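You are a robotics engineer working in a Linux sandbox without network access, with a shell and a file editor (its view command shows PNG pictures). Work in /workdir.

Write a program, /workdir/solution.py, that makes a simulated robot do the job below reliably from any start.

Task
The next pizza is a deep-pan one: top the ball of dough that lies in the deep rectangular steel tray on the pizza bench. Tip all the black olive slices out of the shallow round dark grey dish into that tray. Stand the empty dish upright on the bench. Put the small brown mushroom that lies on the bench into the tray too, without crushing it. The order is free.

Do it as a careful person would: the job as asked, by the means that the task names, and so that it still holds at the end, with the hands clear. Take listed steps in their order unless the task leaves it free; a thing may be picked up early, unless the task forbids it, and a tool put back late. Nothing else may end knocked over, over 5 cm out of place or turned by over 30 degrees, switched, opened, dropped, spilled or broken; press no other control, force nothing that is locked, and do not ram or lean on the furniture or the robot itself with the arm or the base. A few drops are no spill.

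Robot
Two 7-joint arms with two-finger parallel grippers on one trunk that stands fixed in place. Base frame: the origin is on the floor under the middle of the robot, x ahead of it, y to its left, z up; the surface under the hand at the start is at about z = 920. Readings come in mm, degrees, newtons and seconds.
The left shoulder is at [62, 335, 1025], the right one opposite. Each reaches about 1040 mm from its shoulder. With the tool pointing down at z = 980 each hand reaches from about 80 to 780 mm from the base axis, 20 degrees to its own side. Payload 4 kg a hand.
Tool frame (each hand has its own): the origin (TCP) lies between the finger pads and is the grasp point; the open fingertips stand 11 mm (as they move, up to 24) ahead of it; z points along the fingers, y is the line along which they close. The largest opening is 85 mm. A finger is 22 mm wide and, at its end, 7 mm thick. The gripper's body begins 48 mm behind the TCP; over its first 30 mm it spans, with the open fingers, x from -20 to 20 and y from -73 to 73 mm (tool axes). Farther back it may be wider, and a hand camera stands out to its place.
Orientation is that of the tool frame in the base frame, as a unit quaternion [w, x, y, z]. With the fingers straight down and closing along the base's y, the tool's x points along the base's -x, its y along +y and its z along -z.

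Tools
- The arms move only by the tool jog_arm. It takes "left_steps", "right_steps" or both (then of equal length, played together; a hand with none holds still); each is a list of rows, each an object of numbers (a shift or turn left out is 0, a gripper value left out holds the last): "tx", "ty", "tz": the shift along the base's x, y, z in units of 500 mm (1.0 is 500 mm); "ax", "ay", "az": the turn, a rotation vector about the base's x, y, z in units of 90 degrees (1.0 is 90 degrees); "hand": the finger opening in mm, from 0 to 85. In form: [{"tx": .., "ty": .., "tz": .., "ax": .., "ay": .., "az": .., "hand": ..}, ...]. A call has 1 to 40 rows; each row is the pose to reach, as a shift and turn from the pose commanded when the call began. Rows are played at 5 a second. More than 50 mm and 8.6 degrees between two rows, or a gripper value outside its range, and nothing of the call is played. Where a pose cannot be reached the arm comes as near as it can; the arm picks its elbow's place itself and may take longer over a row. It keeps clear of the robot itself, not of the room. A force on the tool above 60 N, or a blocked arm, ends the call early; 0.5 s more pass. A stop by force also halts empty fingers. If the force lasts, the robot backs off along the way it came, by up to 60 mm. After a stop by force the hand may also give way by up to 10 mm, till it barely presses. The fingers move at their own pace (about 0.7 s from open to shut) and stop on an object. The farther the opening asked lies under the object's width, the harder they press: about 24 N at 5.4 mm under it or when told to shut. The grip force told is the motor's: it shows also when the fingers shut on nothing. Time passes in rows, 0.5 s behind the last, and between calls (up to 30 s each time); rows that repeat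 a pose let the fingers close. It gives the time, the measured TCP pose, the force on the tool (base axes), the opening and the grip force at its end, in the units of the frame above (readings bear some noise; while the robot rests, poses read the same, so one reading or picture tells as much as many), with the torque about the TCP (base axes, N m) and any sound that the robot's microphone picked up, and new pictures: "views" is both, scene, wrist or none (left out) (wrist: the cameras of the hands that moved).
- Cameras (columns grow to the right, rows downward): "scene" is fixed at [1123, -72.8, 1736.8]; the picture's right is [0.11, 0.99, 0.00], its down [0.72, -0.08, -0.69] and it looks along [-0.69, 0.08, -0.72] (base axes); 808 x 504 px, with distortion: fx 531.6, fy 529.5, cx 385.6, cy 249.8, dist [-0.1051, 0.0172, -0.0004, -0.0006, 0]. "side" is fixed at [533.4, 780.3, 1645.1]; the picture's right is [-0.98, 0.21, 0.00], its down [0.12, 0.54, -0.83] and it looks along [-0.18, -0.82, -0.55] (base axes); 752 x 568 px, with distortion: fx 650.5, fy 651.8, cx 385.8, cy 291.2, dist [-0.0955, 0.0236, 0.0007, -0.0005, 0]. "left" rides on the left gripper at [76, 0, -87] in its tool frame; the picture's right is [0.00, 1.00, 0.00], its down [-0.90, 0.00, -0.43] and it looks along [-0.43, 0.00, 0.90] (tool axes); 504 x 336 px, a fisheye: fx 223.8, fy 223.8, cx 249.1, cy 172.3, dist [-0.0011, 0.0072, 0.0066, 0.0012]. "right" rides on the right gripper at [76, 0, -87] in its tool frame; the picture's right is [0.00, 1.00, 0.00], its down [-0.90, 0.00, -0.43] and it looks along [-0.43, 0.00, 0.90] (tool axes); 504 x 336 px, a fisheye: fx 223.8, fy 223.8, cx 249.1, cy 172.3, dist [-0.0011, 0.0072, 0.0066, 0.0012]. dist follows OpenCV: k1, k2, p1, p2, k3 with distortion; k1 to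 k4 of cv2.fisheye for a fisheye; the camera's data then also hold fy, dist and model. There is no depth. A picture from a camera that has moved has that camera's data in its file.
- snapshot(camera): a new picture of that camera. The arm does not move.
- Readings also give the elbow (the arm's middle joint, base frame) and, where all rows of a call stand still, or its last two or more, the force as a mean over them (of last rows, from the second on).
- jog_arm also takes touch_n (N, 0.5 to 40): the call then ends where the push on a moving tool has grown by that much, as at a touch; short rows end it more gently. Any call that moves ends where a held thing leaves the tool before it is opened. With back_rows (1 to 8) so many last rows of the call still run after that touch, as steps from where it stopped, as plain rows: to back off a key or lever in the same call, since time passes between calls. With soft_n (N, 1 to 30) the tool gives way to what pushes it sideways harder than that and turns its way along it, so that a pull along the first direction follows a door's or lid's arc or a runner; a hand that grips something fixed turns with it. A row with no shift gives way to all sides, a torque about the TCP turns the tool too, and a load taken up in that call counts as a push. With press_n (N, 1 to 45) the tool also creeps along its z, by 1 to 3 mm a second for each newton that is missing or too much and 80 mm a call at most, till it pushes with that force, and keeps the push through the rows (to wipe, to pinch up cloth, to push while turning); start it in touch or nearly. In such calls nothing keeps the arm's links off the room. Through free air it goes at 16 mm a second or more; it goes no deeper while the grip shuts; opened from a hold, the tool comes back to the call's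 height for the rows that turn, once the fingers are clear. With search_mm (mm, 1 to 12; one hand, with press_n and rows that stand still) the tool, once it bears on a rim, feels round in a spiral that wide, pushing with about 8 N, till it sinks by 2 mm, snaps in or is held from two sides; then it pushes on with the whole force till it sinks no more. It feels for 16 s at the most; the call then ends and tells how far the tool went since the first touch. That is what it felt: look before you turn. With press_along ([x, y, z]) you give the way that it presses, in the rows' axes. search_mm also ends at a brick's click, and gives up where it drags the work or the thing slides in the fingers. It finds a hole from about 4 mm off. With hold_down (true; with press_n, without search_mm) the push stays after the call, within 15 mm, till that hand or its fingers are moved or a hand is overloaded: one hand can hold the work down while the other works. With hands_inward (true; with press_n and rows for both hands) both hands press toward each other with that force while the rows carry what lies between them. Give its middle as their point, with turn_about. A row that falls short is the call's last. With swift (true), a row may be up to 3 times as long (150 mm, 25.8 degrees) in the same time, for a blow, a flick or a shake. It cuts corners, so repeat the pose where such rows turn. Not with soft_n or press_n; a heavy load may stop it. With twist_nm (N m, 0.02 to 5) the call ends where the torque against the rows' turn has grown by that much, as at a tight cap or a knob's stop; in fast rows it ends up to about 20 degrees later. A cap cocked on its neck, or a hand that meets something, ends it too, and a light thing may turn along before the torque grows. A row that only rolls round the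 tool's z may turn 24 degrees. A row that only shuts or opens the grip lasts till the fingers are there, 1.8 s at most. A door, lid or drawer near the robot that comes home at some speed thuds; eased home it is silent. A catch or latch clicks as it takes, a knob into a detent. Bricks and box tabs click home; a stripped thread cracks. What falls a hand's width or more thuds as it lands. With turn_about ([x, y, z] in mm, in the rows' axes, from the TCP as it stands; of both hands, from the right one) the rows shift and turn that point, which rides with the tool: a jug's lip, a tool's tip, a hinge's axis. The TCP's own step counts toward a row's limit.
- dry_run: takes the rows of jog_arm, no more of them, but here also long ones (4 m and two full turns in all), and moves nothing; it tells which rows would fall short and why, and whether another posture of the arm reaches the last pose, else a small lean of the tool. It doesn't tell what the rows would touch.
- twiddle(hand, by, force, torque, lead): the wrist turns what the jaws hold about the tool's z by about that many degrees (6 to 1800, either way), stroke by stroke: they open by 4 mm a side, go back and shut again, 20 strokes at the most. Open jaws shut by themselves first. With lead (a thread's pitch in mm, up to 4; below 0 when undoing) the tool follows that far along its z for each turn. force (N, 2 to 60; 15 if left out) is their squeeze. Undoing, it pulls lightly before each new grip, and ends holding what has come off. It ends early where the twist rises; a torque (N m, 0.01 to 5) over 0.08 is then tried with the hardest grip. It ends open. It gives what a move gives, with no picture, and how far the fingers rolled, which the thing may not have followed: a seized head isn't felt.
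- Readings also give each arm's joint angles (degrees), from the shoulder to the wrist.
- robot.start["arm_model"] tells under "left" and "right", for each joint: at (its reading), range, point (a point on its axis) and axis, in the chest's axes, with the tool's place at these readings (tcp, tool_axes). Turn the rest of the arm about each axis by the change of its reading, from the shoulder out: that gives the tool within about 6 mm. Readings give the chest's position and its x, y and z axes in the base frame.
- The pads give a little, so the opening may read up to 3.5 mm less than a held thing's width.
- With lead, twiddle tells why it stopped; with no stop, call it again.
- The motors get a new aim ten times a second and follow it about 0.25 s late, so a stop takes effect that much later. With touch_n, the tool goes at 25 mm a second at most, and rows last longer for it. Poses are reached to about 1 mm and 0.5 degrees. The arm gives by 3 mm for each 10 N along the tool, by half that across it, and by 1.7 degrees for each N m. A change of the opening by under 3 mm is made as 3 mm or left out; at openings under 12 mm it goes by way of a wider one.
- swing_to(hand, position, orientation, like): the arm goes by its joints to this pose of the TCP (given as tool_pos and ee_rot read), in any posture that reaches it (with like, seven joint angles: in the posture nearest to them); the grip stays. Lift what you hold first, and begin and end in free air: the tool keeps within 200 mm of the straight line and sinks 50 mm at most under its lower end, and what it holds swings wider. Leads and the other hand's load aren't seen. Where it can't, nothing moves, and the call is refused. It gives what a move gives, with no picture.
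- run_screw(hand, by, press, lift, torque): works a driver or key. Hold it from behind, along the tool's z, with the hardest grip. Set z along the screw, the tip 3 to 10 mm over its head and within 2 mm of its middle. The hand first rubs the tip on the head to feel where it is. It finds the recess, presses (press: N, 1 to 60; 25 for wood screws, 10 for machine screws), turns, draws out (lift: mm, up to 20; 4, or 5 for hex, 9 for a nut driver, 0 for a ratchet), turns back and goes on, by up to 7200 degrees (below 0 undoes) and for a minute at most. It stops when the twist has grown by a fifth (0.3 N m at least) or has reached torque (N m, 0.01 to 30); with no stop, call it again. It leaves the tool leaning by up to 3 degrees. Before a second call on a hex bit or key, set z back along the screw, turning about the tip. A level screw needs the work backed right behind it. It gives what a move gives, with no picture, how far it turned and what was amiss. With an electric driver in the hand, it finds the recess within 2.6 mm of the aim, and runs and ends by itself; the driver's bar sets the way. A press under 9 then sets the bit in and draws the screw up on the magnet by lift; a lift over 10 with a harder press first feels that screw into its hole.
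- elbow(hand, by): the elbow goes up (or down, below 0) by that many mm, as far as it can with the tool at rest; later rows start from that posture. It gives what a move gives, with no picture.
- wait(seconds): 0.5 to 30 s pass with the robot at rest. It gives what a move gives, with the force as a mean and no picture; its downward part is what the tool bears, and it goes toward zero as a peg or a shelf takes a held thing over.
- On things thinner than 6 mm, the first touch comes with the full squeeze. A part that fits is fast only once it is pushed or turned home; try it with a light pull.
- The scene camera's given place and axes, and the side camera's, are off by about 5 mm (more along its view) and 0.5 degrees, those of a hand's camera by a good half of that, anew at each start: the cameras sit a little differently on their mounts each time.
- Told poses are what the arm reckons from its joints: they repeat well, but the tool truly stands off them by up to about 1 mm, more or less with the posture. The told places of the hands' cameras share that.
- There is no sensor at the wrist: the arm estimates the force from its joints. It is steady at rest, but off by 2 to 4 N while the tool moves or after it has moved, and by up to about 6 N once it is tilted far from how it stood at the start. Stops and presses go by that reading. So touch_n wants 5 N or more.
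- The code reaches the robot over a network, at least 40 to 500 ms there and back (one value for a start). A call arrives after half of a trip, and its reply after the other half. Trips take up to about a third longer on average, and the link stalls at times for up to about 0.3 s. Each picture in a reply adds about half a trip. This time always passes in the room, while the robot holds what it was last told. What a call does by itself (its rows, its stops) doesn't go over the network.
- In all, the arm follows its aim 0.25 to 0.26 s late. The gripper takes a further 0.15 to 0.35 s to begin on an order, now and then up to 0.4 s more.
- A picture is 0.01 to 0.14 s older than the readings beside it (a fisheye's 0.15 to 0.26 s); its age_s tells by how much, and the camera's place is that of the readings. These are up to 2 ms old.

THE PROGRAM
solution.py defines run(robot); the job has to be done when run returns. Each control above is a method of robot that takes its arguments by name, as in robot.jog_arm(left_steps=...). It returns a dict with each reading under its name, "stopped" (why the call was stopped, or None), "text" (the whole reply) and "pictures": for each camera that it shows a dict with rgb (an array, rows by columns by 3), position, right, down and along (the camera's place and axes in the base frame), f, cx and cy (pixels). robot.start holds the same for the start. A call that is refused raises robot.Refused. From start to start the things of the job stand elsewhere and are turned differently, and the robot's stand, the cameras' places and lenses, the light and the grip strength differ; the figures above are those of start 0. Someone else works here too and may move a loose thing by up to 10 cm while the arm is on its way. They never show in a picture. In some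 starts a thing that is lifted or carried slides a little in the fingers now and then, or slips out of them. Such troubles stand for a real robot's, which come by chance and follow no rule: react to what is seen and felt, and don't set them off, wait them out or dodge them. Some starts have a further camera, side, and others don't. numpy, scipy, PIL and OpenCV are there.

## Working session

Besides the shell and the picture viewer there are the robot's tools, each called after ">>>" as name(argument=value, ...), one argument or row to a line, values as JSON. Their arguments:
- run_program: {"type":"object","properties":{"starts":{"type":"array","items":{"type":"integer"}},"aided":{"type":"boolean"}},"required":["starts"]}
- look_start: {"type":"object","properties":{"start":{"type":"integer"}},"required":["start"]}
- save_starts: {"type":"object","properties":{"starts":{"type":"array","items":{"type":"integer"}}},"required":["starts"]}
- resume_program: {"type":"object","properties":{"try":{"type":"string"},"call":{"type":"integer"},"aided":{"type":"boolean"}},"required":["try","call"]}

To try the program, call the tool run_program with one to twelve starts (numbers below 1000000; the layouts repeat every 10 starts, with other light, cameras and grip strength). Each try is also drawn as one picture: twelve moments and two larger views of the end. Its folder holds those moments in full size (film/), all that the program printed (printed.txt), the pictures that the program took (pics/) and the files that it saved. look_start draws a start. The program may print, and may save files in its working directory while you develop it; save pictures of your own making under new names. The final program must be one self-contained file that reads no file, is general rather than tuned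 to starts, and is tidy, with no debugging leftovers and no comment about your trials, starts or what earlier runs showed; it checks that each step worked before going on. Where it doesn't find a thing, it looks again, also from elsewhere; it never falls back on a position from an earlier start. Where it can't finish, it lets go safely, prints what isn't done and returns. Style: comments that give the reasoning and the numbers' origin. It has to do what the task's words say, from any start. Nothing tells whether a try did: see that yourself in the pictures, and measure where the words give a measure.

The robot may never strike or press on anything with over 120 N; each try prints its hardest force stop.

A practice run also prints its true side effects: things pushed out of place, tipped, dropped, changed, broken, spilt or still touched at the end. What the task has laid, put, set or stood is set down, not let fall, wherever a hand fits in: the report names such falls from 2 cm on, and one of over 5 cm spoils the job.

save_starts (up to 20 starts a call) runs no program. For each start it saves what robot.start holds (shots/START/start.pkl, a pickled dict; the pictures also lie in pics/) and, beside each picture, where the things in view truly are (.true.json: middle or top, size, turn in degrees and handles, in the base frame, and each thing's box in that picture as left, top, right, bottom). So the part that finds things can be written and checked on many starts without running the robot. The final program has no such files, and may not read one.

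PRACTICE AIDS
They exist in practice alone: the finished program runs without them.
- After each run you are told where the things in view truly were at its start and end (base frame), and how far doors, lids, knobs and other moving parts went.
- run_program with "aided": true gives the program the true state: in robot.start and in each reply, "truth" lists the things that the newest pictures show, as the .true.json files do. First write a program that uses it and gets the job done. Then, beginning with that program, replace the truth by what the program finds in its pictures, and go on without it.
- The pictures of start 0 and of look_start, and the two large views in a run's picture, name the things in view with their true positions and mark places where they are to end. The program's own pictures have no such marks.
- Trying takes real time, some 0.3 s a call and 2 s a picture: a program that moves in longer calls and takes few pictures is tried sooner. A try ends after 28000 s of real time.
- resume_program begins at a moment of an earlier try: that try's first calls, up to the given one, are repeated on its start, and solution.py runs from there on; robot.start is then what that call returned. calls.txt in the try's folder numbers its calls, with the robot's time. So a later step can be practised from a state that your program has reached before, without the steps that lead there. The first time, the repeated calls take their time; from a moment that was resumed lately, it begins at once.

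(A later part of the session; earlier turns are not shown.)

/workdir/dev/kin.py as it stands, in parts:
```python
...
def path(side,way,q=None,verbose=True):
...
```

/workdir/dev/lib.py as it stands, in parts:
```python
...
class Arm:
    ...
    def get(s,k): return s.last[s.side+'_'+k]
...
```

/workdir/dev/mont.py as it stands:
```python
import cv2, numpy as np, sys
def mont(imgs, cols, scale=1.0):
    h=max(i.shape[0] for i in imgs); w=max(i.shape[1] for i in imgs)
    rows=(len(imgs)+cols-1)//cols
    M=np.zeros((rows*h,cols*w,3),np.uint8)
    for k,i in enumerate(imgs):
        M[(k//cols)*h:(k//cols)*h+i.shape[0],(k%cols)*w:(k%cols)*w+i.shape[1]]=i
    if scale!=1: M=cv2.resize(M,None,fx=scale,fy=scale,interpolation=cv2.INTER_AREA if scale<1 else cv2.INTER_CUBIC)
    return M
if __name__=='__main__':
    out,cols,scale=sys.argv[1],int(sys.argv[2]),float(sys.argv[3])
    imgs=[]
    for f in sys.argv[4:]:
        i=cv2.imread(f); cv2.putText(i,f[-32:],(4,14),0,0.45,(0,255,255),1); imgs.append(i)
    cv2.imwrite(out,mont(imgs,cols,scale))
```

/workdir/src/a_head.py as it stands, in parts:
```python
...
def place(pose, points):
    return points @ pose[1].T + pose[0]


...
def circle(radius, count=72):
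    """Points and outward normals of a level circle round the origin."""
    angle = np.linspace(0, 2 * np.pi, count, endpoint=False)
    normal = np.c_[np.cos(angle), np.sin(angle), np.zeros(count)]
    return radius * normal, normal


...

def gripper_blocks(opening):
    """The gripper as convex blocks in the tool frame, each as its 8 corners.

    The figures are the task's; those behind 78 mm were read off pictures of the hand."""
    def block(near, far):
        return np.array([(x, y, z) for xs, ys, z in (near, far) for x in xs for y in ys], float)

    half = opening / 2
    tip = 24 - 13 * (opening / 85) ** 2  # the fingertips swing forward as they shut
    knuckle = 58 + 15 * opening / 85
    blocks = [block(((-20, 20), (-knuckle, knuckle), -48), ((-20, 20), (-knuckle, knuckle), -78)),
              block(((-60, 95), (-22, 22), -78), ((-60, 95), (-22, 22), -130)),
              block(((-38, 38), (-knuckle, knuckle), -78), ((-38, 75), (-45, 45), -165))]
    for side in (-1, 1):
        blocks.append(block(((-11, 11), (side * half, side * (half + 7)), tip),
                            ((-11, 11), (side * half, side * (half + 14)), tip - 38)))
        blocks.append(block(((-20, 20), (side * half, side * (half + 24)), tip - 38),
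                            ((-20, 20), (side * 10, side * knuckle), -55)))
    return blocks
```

View /workdir/v/a.png

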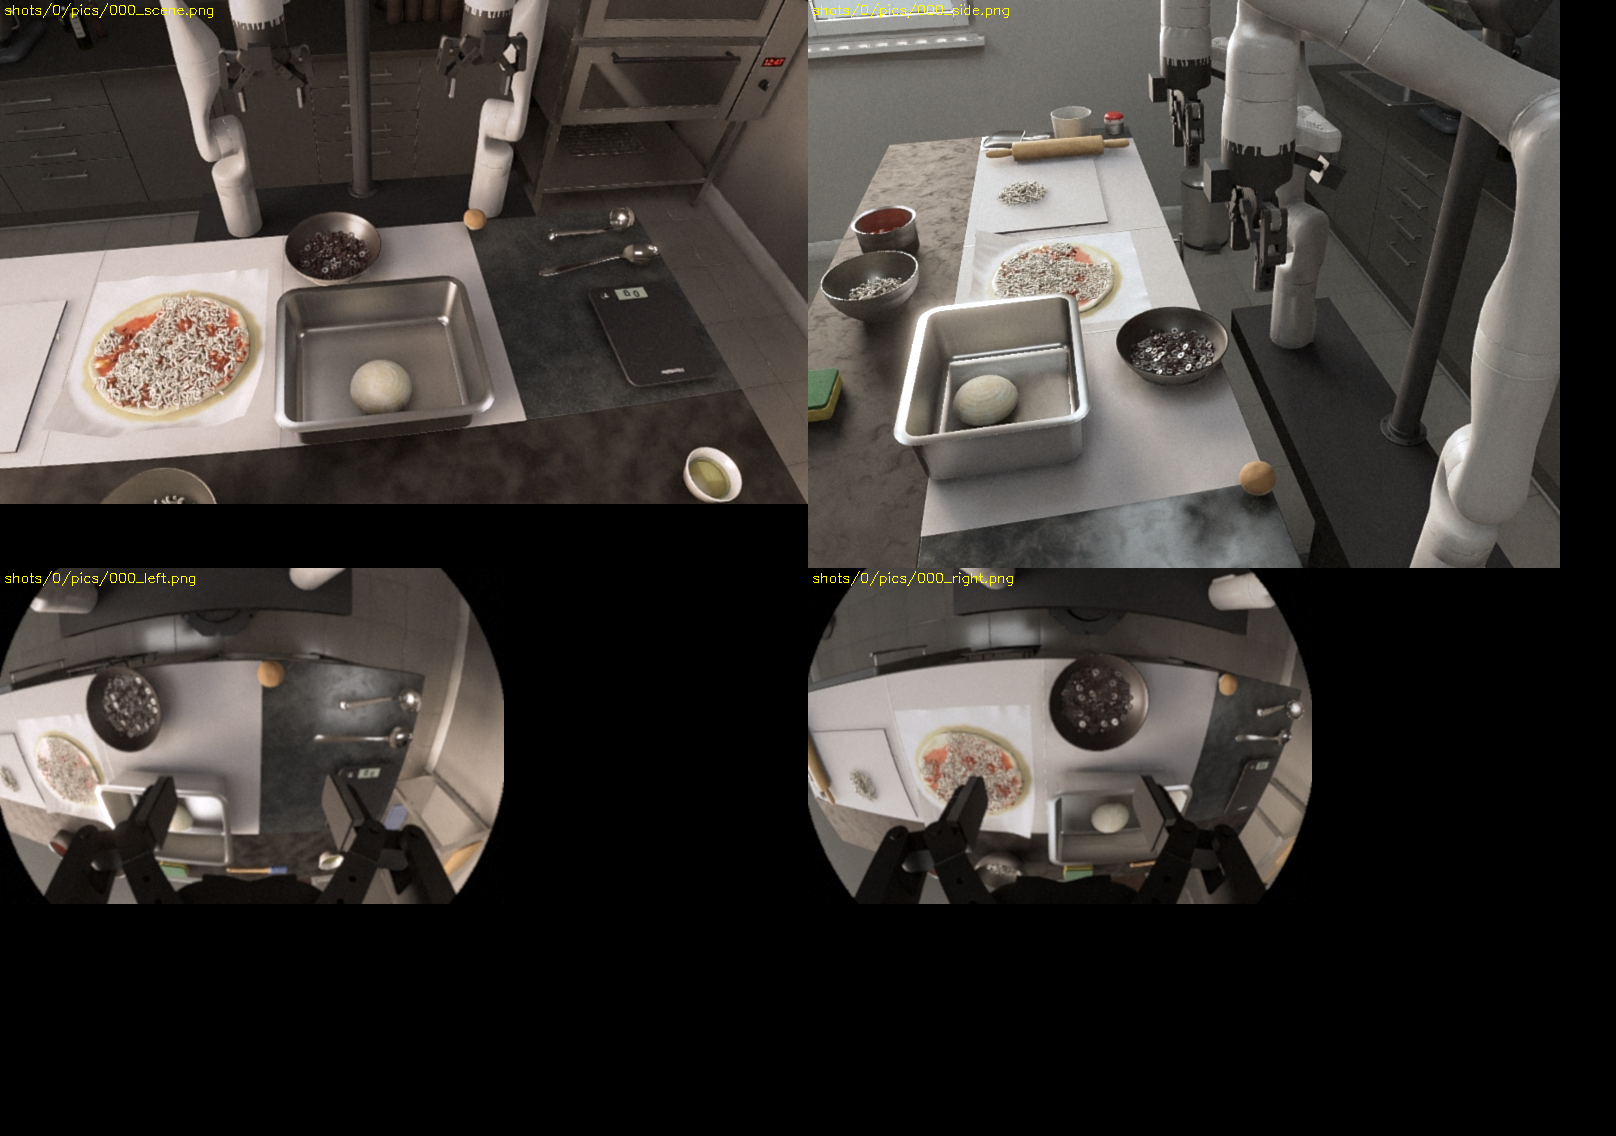

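```bash
cd /workdir; cat > src/b_vision.py <<'EOF'


# ---------------------------------------------------------------- pictures

class View:
    """One picture with its camera; for a hand's camera also the tool's pose and opening."""

    def __init__(self, picture, tool=None, opening=None):
        self.camera, self.tool = picture, tool
        self.position = np.array(picture["position"], float)
        self.axes = np.array([picture["right"], picture["down"], picture["along"]], float)
        # In the logarithm a step counts alike in light and shade; the 20 tames the grain in black.
        colour = np.log(cv2.GaussianBlur(picture["rgb"].astype(np.float32), (0, 0), 0.7) + 20)
        self.grey = colour.mean(axis=2)
        self.slope = np.dstack(np.gradient(self.grey)[::-1])
        self.free = np.ones(self.grey.shape, np.uint8)
        if tool is not None:
            # Left out: the black beyond the fisheye's round picture, and the hand's own fingers.
            rows, columns = np.indices(self.grey.shape)
            self.free[np.hypot(columns - picture["cx"], rows - picture["cy"]) > 0.48 * self.grey.shape[1]] = 0
            for block in gripper_blocks(opening)[2:]:
                hull = cv2.convexHull(self.project(place(tool, block)).astype(np.int32))
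                cv2.fillConvexPoly(self.free, hull, 0)
            self.free = cv2.erode(self.free, np.ones((7, 7), np.uint8))
        # Most of the room is steel and stone, so the median of its lit half is the camera's colour cast.
        red, green, blue = np.moveaxis(colour, -1, 0)
        tint = np.dstack([red - blue, green - (red + blue) / 2])
        room = self.free > 0
        self.tint = tint - np.median(tint[room & (self.grey >= np.median(self.grey[room]))], axis=0)

    def project(self, points):
        """Pixels of points in the base frame; far outside the picture for what lies beside the lens."""
        camera = self.camera
        x, y, z = np.moveaxis((points - self.position) @ self.axes.T, -1, 0)
        k = list(camera.get("dist", [])) + [0] * 5
        radius = np.hypot(x, y) + 1e-9
        angle = np.arctan2(radius, z)
        if camera.get("model") == "fisheye":
            angle = np.minimum(angle, 1.5)
            scale = angle * np.polyval([k[3], k[2], k[1], k[0], 1], angle ** 2) / radius
            u, v = x * scale, y * scale
        else:
            scale = np.tan(np.minimum(angle, 0.95)) / radius  # beyond that the lens model folds back
            x, y = x * scale, y * scale
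            r2 = x * x + y * y
            scale = np.polyval([k[4], k[1], k[0], 1], r2)
            u = x * scale + 2 * k[2] * x * y + k[3] * (r2 + 2 * x * x)
            v = y * scale + 2 * k[3] * x * y + k[2] * (r2 + 2 * y * y)
        return np.stack([camera["cx"] + camera["f"] * u,
                         camera["cy"] + camera.get("fy", camera["f"]) * v], axis=-1).astype(np.float32)

    def sample(self, image, pixels):
        """The image's values at a list or a grid of pixels, and whether the room is seen there."""
        if pixels.ndim == 2:
            return tuple(a[0] for a in self.sample(image, pixels[None]))
        return (cv2.remap(image, pixels, None, cv2.INTER_LINEAR, borderMode=cv2.BORDER_REPLICATE),
                cv2.remap(self.free, pixels, None, cv2.INTER_NEAREST) > 0)
EOF
python3 - <<'EOF'
import re
s=open('/workdir/src/a_head.py').read()
old=s[s.index("    blocks = [block(((-20, 20), (-knuckle"):s.index("    for side in (-1, 1):\n        blocks.append")]
new='''    blocks = [block(((-60, 95), (-22, 22), -78), ((-60, 95), (-22, 22), -130)),
              block(((-38, 38), (-knuckle, knuckle), -78), ((-38, 75), (-45, 45), -165)),
              block(((-20, 20), (-knuckle, knuckle), -48), ((-20, 20), (-knuckle, knuckle), -78))]
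'''
s=s.replace(old,new).replace("as convex blocks in the tool frame, each as its 8 corners.","as convex blocks in the tool frame, each as its 8 corners, from the wrist forward.")
open('/workdir/src/a_head.py','w').write(s)
EOF
cat > dev/load.py <<'EOF'
import glob,json,pickle,sys
sys.path.insert(0,'/workdir/dev')
from mont import mont
for f in sorted(glob.glob('/workdir/src/*.py')): exec(compile(open(f).read(),f,'exec'))
def q2R(q): return Rotation.from_quat([q[1],q[2],q[3],q[0]]).as_matrix()
def views_of(rep):
    out={}
    for n,p in rep.get('pictures',{}).items():
        if n in('left','right'): out[n]=View(p,(np.array(rep[n+'_tool_pos']),q2R(rep[n+'_ee_rot'])),rep[n+'_width'])
        else: out[n]=View(p)
    return out
def shot(i):
    s=pickle.load(open(f'/workdir/shots/{i}/start.pkl','rb')); t={}
    for f in glob.glob(f'/workdir/shots/{i}/pics/000_*.true.json'):
        for x in json.load(open(f))['things']: t[x['name']]=x
    return s,t
def truth(rep): return {t['name']:t for t in (rep['truth']['things'] if isinstance(rep['truth'],dict) else rep['truth'])}
EOF
cat > dev/t1.py <<'EOF'
from load import *
for i in range(0,40):
    s,t=shot(i); V=views_of(s); line=f'{i:2d} '
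    for n in('scene','side','left','right'):
        v=V[n]; c=np.array(t['mushroom']['centre'])+[0,0,7]
        P=np.vstack([circle(r,12)[0] for r in (3,7,11)])+c
        tt,seen=v.sample(v.tint,v.project(P)); g,_=v.sample(v.grey,v.project(P))
        line+=f"| {np.median(tt,0)[0]:.2f} {np.median(tt,0)[1]:+.2f} {np.exp(np.median(g))-20:3.0f} " if seen.all() else '|       --       '
    print(line)
im=[]
for i in (0,2,13):
    s,t=shot(i); V=views_of(s)
    for n in('scene','left','right'):
        v=V[n]; w=np.clip(v.tint[...,0]*255,0,255).astype(np.uint8); o=np.dstack([w*0+(1-v.free)*90,w,np.clip(128+v.tint[...,1]*500,0,255)*(w/255)]).astype(np.uint8)
        im.append(cv2.resize(np.hstack([v.camera['rgb'][:,:,::-1]*(0.6+0.4*v.free[...,None]),o]).astype(np.uint8),(900,300)))
cv2.imwrite('/workdir/v/a.png',mont(im,2))
EOF
cd dev; python3 t1.py
```

```text
 0 | 0.47 +0.04 123 | 0.48 +0.03  90 | 0.49 +0.04 114 | 0.50 +0.05 120 
 1 | 0.45 +0.04 110 | 0.49 +0.04  97 | 0.46 +0.03 114 | 0.46 +0.03 111 
 2 | 0.43 +0.03  97 | 0.44 +0.04 118 | 0.44 +0.03 114 | 0.32 +0.02 106 
 3 | 0.49 +0.04  56 | 0.04 +0.00  44 | 0.49 +0.04  82 | 0.49 +0.04  83 
 4 | 0.40 +0.03 114 | 0.44 +0.03 119 | 0.45 +0.03 133 | 0.46 +0.04 116 
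 5 | 0.49 +0.04  99 | 0.46 +0.03 102 | 0.46 +0.04  88 |       --       
 6 | 0.43 +0.02  82 | 0.40 +0.01  99 | 0.46 +0.03 115 | 0.45 +0.03  88 
 7 | 0.45 +0.03 105 | 0.46 +0.03  97 | 0.46 +0.04 106 | 0.48 +0.04 112 
 8 | 0.44 +0.04 117 | 0.45 +0.04 123 | 0.47 +0.04 108 | 0.47 +0.05 124 
 9 | 0.47 +0.03 116 | 0.48 +0.03  97 | 0.47 +0.04 122 | 0.03 +0.00 137 
10 | 0.47 +0.04 118 | 0.47 +0.04  92 | 0.47 +0.03 100 | 0.49 +0.04  82 
11 | 0.43 +0.04 130 | 0.43 +0.03 138 | 0.46 +0.04 115 | 0.46 +0.04 118 
12 | 0.35 +0.02  87 | 0.44 +0.04 116 | 0.44 +0.03 113 | 0.47 +0.03 111 
13 | 0.45 +0.03  86 | 0.44 +0.02  86 | 0.48 +0.03  94 | 0.49 +0.04  97 
14 | 0.43 +0.03 121 | 0.43 +0.03 123 | 0.45 +0.03 120 | 0.46 +0.03  83 
15 | 0.49 +0.04  90 | 0.47 +0.04 120 | 0.46 +0.04 108 | 0.49 +0.04 119 
16 | 0.45 +0.04 109 | 0.47 +0.03  94 | 0.48 +0.04  96 | 0.51 +0.04 110 
17 | 0.42 +0.05 158 | 0.46 +0.04  96 | 0.44 +0.04 124 |       --       
18 | 0.46 +0.04  92 | 0.46 +0.04 109 | 0.47 +0.03  92 | 0.47 +0.04  87 
19 | 0.46 +0.03 101 | 0.48 +0.04  99 | 0.48 +0.04 100 |       --       
20 | 0.49 +0.04  99 | 0.46 +0.03 119 | 0.46 +0.04 102 | 0.45 +0.03 105 
21 | -0.01 -0.01 131 | 0.47 +0.03  91 | 0.46 +0.03  96 | 0.48 +0.04 113 
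22 | 0.46 +0.04 114 | 0.46 +0.04 121 | 0.48 +0.04 109 | 0.50 +0.04  89 
23 | 0.48 +0.02  77 | 0.46 +0.02  98 | 0.47 +0.03  90 | 0.48 +0.03 114 
24 | 0.48 +0.03 100 | 0.47 +0.03  88 | 0.48 +0.03  95 | 0.48 +0.03 100 
25 | 0.46 +0.03  95 | 0.46 +0.03  77 | 0.48 +0.04  92 | 0.48 +0.04 112 
26 | 0.42 +0.03 102 | 0.44 +0.02  68 | 0.49 +0.03  94 | 0.50 +0.03 102 
27 | 0.47 +0.05 106 | 0.46 +0.04 107 | 0.46 +0.04 116 |       --       
28 | 0.46 +0.04 104 | 0.46 +0.03 105 | 0.46 +0.03 123 | 0.46 +0.03 110 
29 | 0.43 +0.02  97 | 0.20 +0.01  78 | 0.48 +0.03  88 |       --       
30 | 0.48 +0.04 108 | 0.46 +0.04 112 | 0.45 +0.04 107 | 0.45 +0.04 106 
31 | 0.45 +0.04 116 | 0.46 +0.04 112 | 0.45 +0.03 102 | 0.46 +0.03 107 
32 | 0.46 +0.03  98 | 0.43 +0.03  99 | 0.44 +0.03 112 |       --       
33 | 0.49 +0.02  80 | 0.45 +0.03 102 | 0.47 +0.03 113 | 0.48 +0.03 106 
34 | 0.50 +0.04  83 | 0.30 +0.01  90 | 0.48 +0.04 112 | 0.43 +0.02  86 
35 | 0.47 +0.04 112 | 0.45 +0.03 104 | 0.46 +0.03 107 | 0.48 +0.04 103 
36 | 0.49 +0.03  74 | 0.35 +0.02  87 | 0.50 +0.04  93 | 0.48 +0.04  92 
37 | 0.44 +0.03  98 | 0.46 +0.04 122 | 0.45 +0.04 108 |       --       
38 | 0.46 +0.04 110 | 0.43 +0.03 107 | 0.46 +0.04 129 | 0.46 +0.04 102 
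39 | 0.47 +0.03  84 | 0.45 +0.03  69 | 0.49 +0.03  77 |       --       
```

View /workdir/v/a.png

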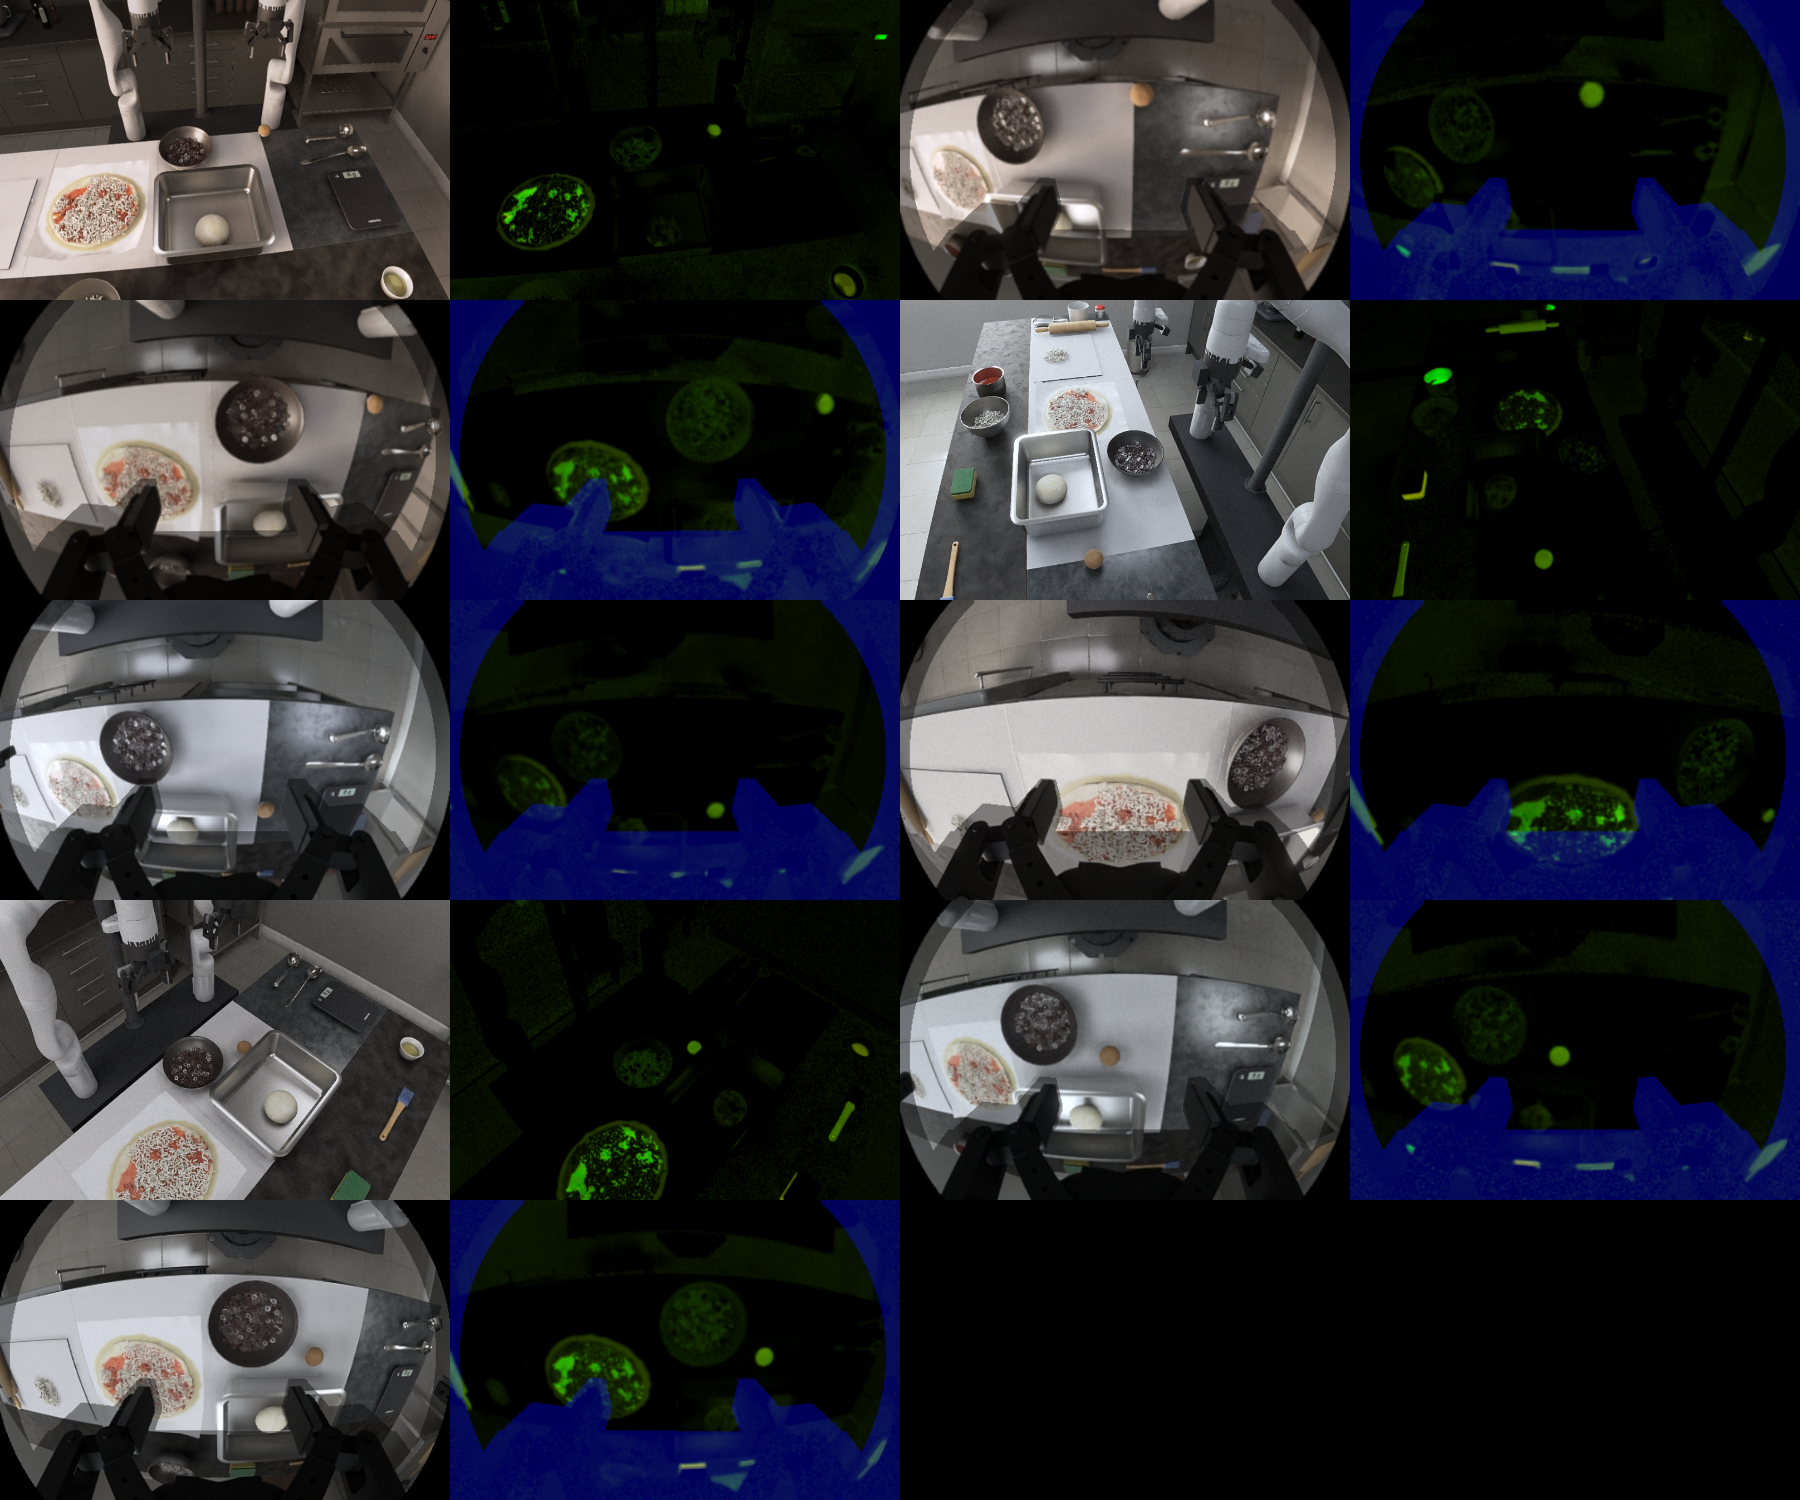

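```bash
cd /workdir; python3 - <<'EOF'
s=open('/workdir/src/a_head.py').read()
s=s[:s.index("def gripper_blocks")]+'''def gripper_points(opening, spacing):
    """Points that fill the gripper, in the tool frame.

    The fingers' and the body's figures are the task's; the rest was read off pictures of the hand."""
    half = opening / 2
    tip = 24 - 13 * (opening / 85) ** 2  # the fingertips swing forward as they shut
    knuckle = 58 + 15 * opening / 85
    # One half of the hand as blocks, each from a front face to a rear face: (x from, x to, y from, y to, z).
    blocks = [((-11, 11, half, half + 7, tip), (-11, 11, half, half + 14, tip - 38)),
              ((-14, 14, half, half + 20, tip - 38), (-20, 20, 0.7 * half, knuckle, -48)),
              ((-20, 20, 0.7 * half, knuckle, -48), (-20, 20, 0, knuckle, -62)),
              ((-20, 20, 0, knuckle, -62), (-20, 20, 0, knuckle, -78)),
              ((-38, 38, 0, knuckle, -78), (-38, 75, 0, 45, -165)),
              ((-60, 95, 0, 22, -78), (-60, 95, 0, 22, -130))]

    def spread(a, b):
        return np.linspace(a, b, 2 + int(np.abs(np.subtract(a, b)).max() / spacing))

    points = np.vstack([np.stack(np.meshgrid(spread(x0, x1), spread(y0, y1), z), axis=-1).reshape(-1, 3)
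                        for block in blocks for x0, x1, y0, y1, z in spread(*block)])
    return np.vstack([points, points * [1, -1, 1]])
'''
open('/workdir/src/a_head.py','w').write(s)
s=open('/workdir/src/b_vision.py').read()
old=s[s.index("            for block in gripper_blocks"):s.index("        # Most of the room")]
new='''            fingers = gripper_points(opening, 2.5)
            pixels = self.project(place(tool, fingers[fingers[:, 2] > -78])).astype(int)
            self.free[tuple(np.clip(pixels[:, ::-1], 0, np.subtract(self.free.shape, 1)).T)] = 0
            self.free = cv2.erode(self.free, np.ones((9, 9), np.uint8))
'''
s=s.replace(old,new).replace("0.48 * self","0.5 * self")
open('/workdir/src/b_vision.py','w').write(s)
EOF
cat > dev/t2.py <<'EOF'
from load import *
import time
im=[];seen=set()
for f in sorted(glob.glob('/workdir/runs/*/log.pkl')):
    for tag,rep in pickle.load(open(f,'rb')):
        for h in('left','right'):
            if h in rep.get('pictures',{}):
                w=int(round(rep[h+'_width']/8))
                if w in seen: continue
                seen.add(w); t=time.time(); v=views_of(rep)[h]; print(f,tag,rep[h+'_width'],time.time()-t)
                o=(255*(v.camera['rgb'][:,:,::-1]/255)**0.6).astype(np.uint8).copy(); o[cv2.Canny(v.free*255,50,100)>0]=(0,0,255)
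                cv2.putText(o,str(rep[h+'_width']),(4,14),0,.5,(0,255,255),1); im.append(o)
cv2.imwrite('/workdir/v/a.png',mont(im,3))
EOF
cd dev; python3 t2.py
```

```text
/workdir/runs/002_start0/log.pkl above 85.2 0.034374237060546875
/workdir/runs/002_start0/log.pkl w53 53.2 0.027041912078857422
/workdir/runs/002_start0/log.pkl w47 47.6 0.02505636215209961
/workdir/runs/002_start0/log.pkl pre 30.0 0.06381845474243164
/workdir/runs/002_start0/log.pkl shut 4.8 0.057188987731933594Traceback (most recent call last):
  File "/workdir/dev/t2.py", line 8, in <module>
    w=int(round(rep[h+'_width']/8))
                ~~~^^^^^^^^^^^^
KeyError: 'left_width'
```

View /workdir/v/a.png

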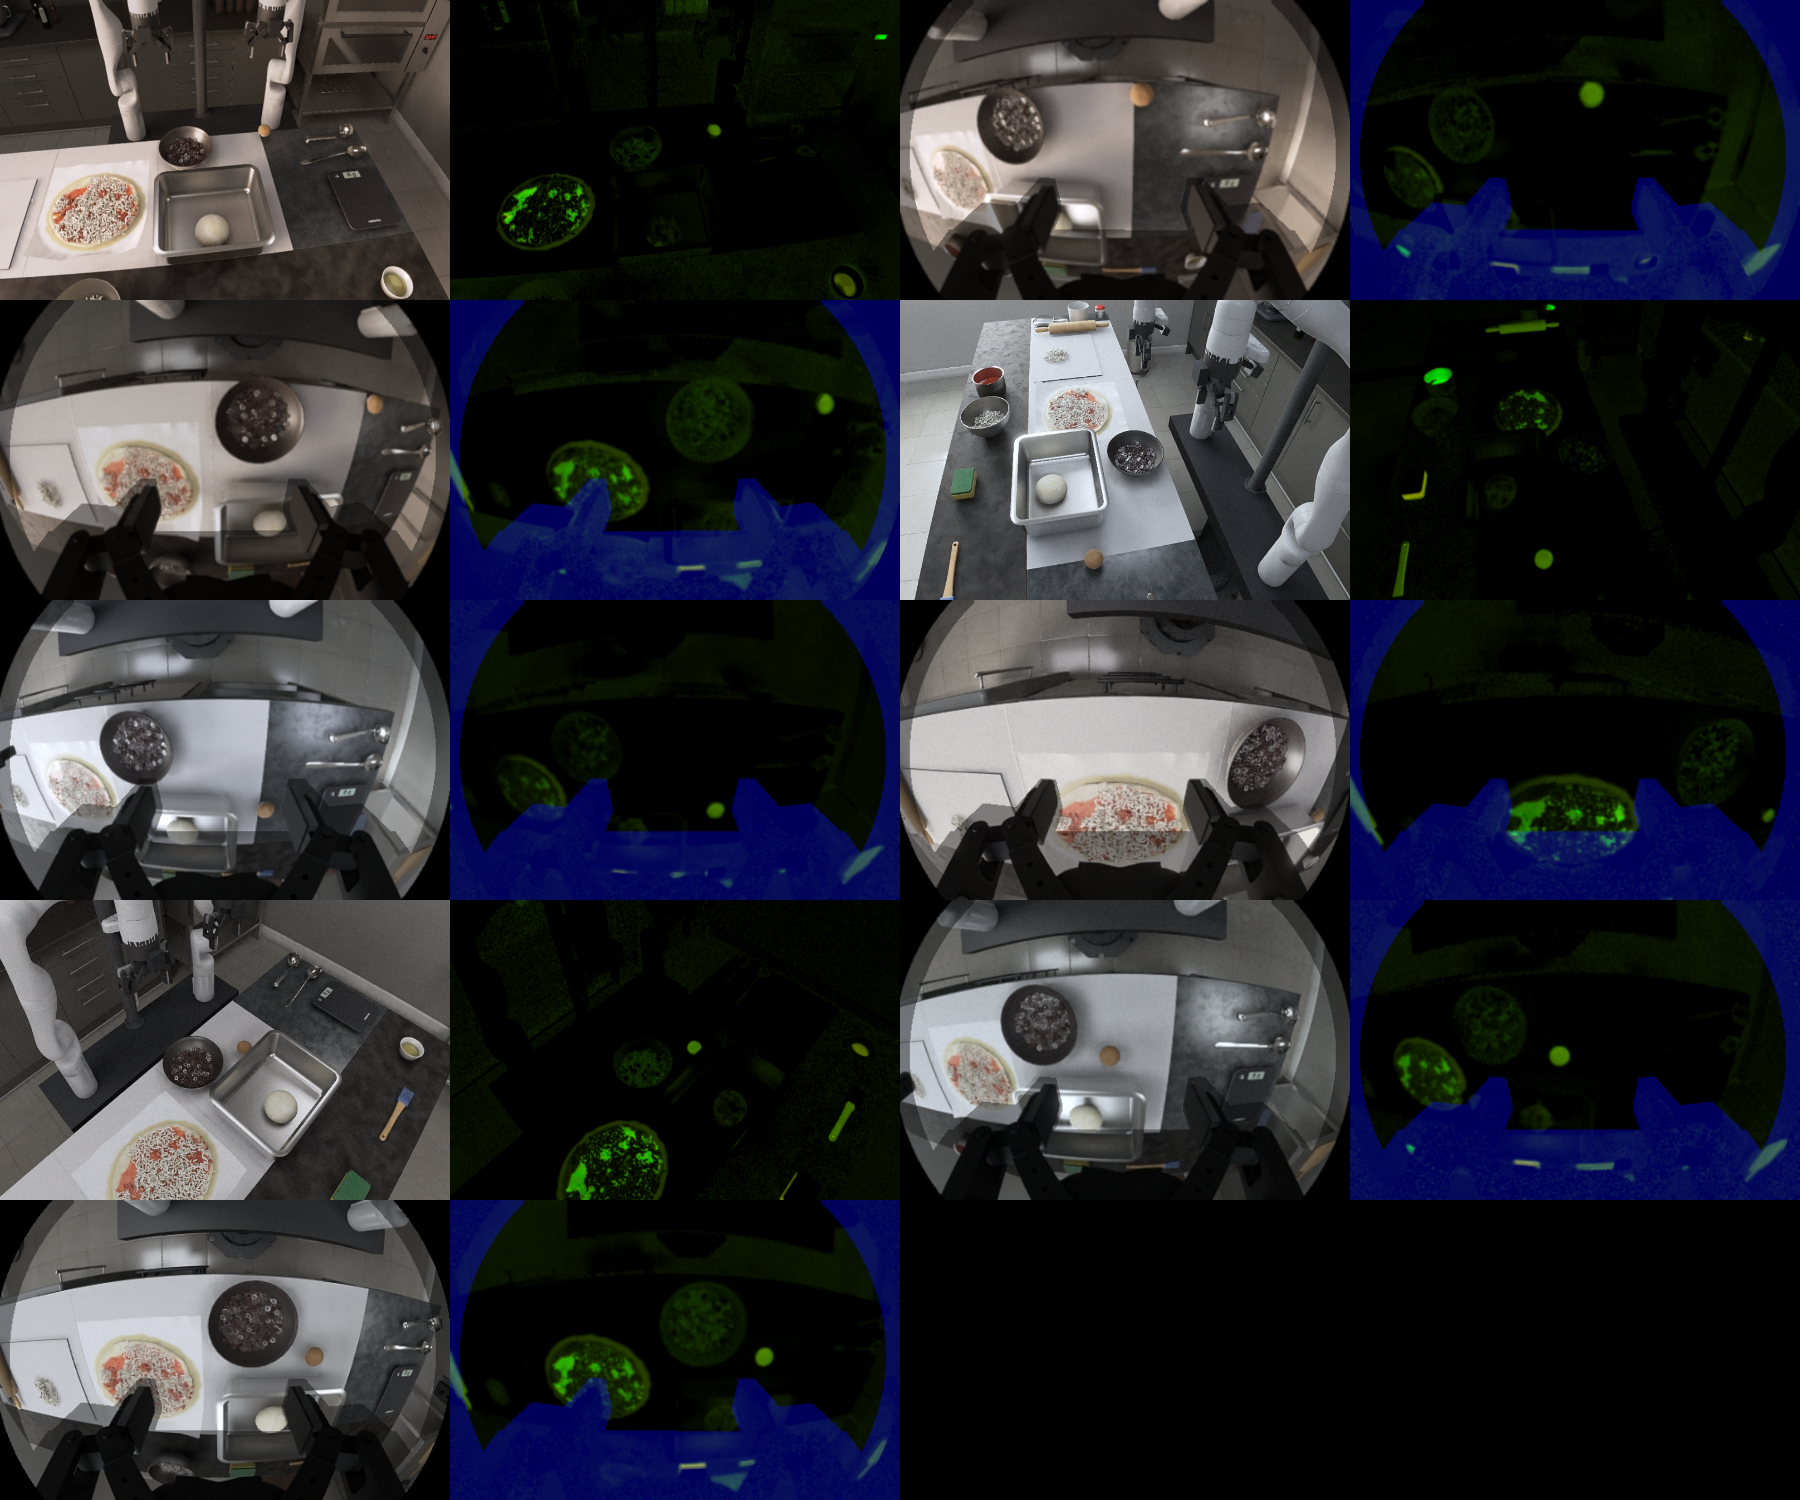

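```bash
cd /workdir/dev; python3 - <<'EOF'
s=open('load.py').read()
s+='''
def logs(pat='*'):
    for f in sorted(glob.glob(f'/workdir/runs/{pat}/log.pkl')):
        last={}
        for tag,rep in pickle.load(open(f,'rb')):
            if not isinstance(rep,dict): continue
            last={**last,'pictures':{},**rep}; yield f.split('/')[-2],tag,last
'''
open('load.py','w').write(s)
EOF
cat > t2.py <<'EOF'
from load import *
im=[];seen=set()
for f,tag,rep in logs():
        for h in('left','right'):
            if h in rep.get('pictures',{}):
                w=int(round(rep[h+'_width']/8))
                if w in seen: continue
                seen.add(w); v=views_of(rep)[h]; print(f,tag,rep[h+'_width'])
                o=(255*(v.camera['rgb'][:,:,::-1]/255)**0.6).astype(np.uint8).copy(); o[cv2.Canny(v.free*255,50,100)>0]=(0,0,255)
                cv2.putText(o,str(rep[h+'_width']),(4,14),0,.5,(0,255,255),1); im.append(o)
cv2.imwrite('/workdir/v/a.png',mont(im,3))
from collections import defaultdict
d=defaultdict(list)
for f,tag,rep in logs():
    if rep['pictures']: d[f].append(tag+':'+''.join(k[0] if k!='side' else 'S' for k in rep['pictures']))
for f in d: print(f,' '.join(d[f]))
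EOF
python3 t2.py
```

```text
002_start0 above 85.2
002_start0 w53 53.2
002_start0 w47 47.6
002_start0 pre 30.0
002_start0 shut 4.8
003_start9 pre 24.5
004_start1 lift 39.6
006_start0 pre 20.0
006_start0 90 2.8
002_start0 above:l above2:l at:sl w53:l w47:l lift:sl above:l overtray:l pre:sr pre2:r at:sr shut:sr l10:r l50:sr l50:sr down:r pre:sr
003_start9 look:l snap:l pre:r at:r shut:r lift:r a15:sr a30:sr a45:sr a60:sr a75:sr a90:sr a105:sr a120:sr back:sr down:r pre:sr look:sr
004_start0 lift:l above:l
004_start1 lift:l above:l
004_start3 lift:l above:l
004_start5 lift:l above:l
005_start1 open:l open:l open:l open:l open:l open:l
005_start3 open:l open:l open:l open:l open:l open:l
006_start0 shut:r lift:r 90:r 120:r back:r pre:r shut:r lift:r 90:r 120:r back:r pre:r shut:r lift:r 90:r 120:r back:r pre:r shut:r lift:r 90:r 120:r back:r pre:r
007_start11 pre:r pre:r pre:r pre:r
007_start4 pre:r pre:r pre:r pre:r
007_start8 pre:r pre:r pre:r pre:r
008_start11 :r :r
```

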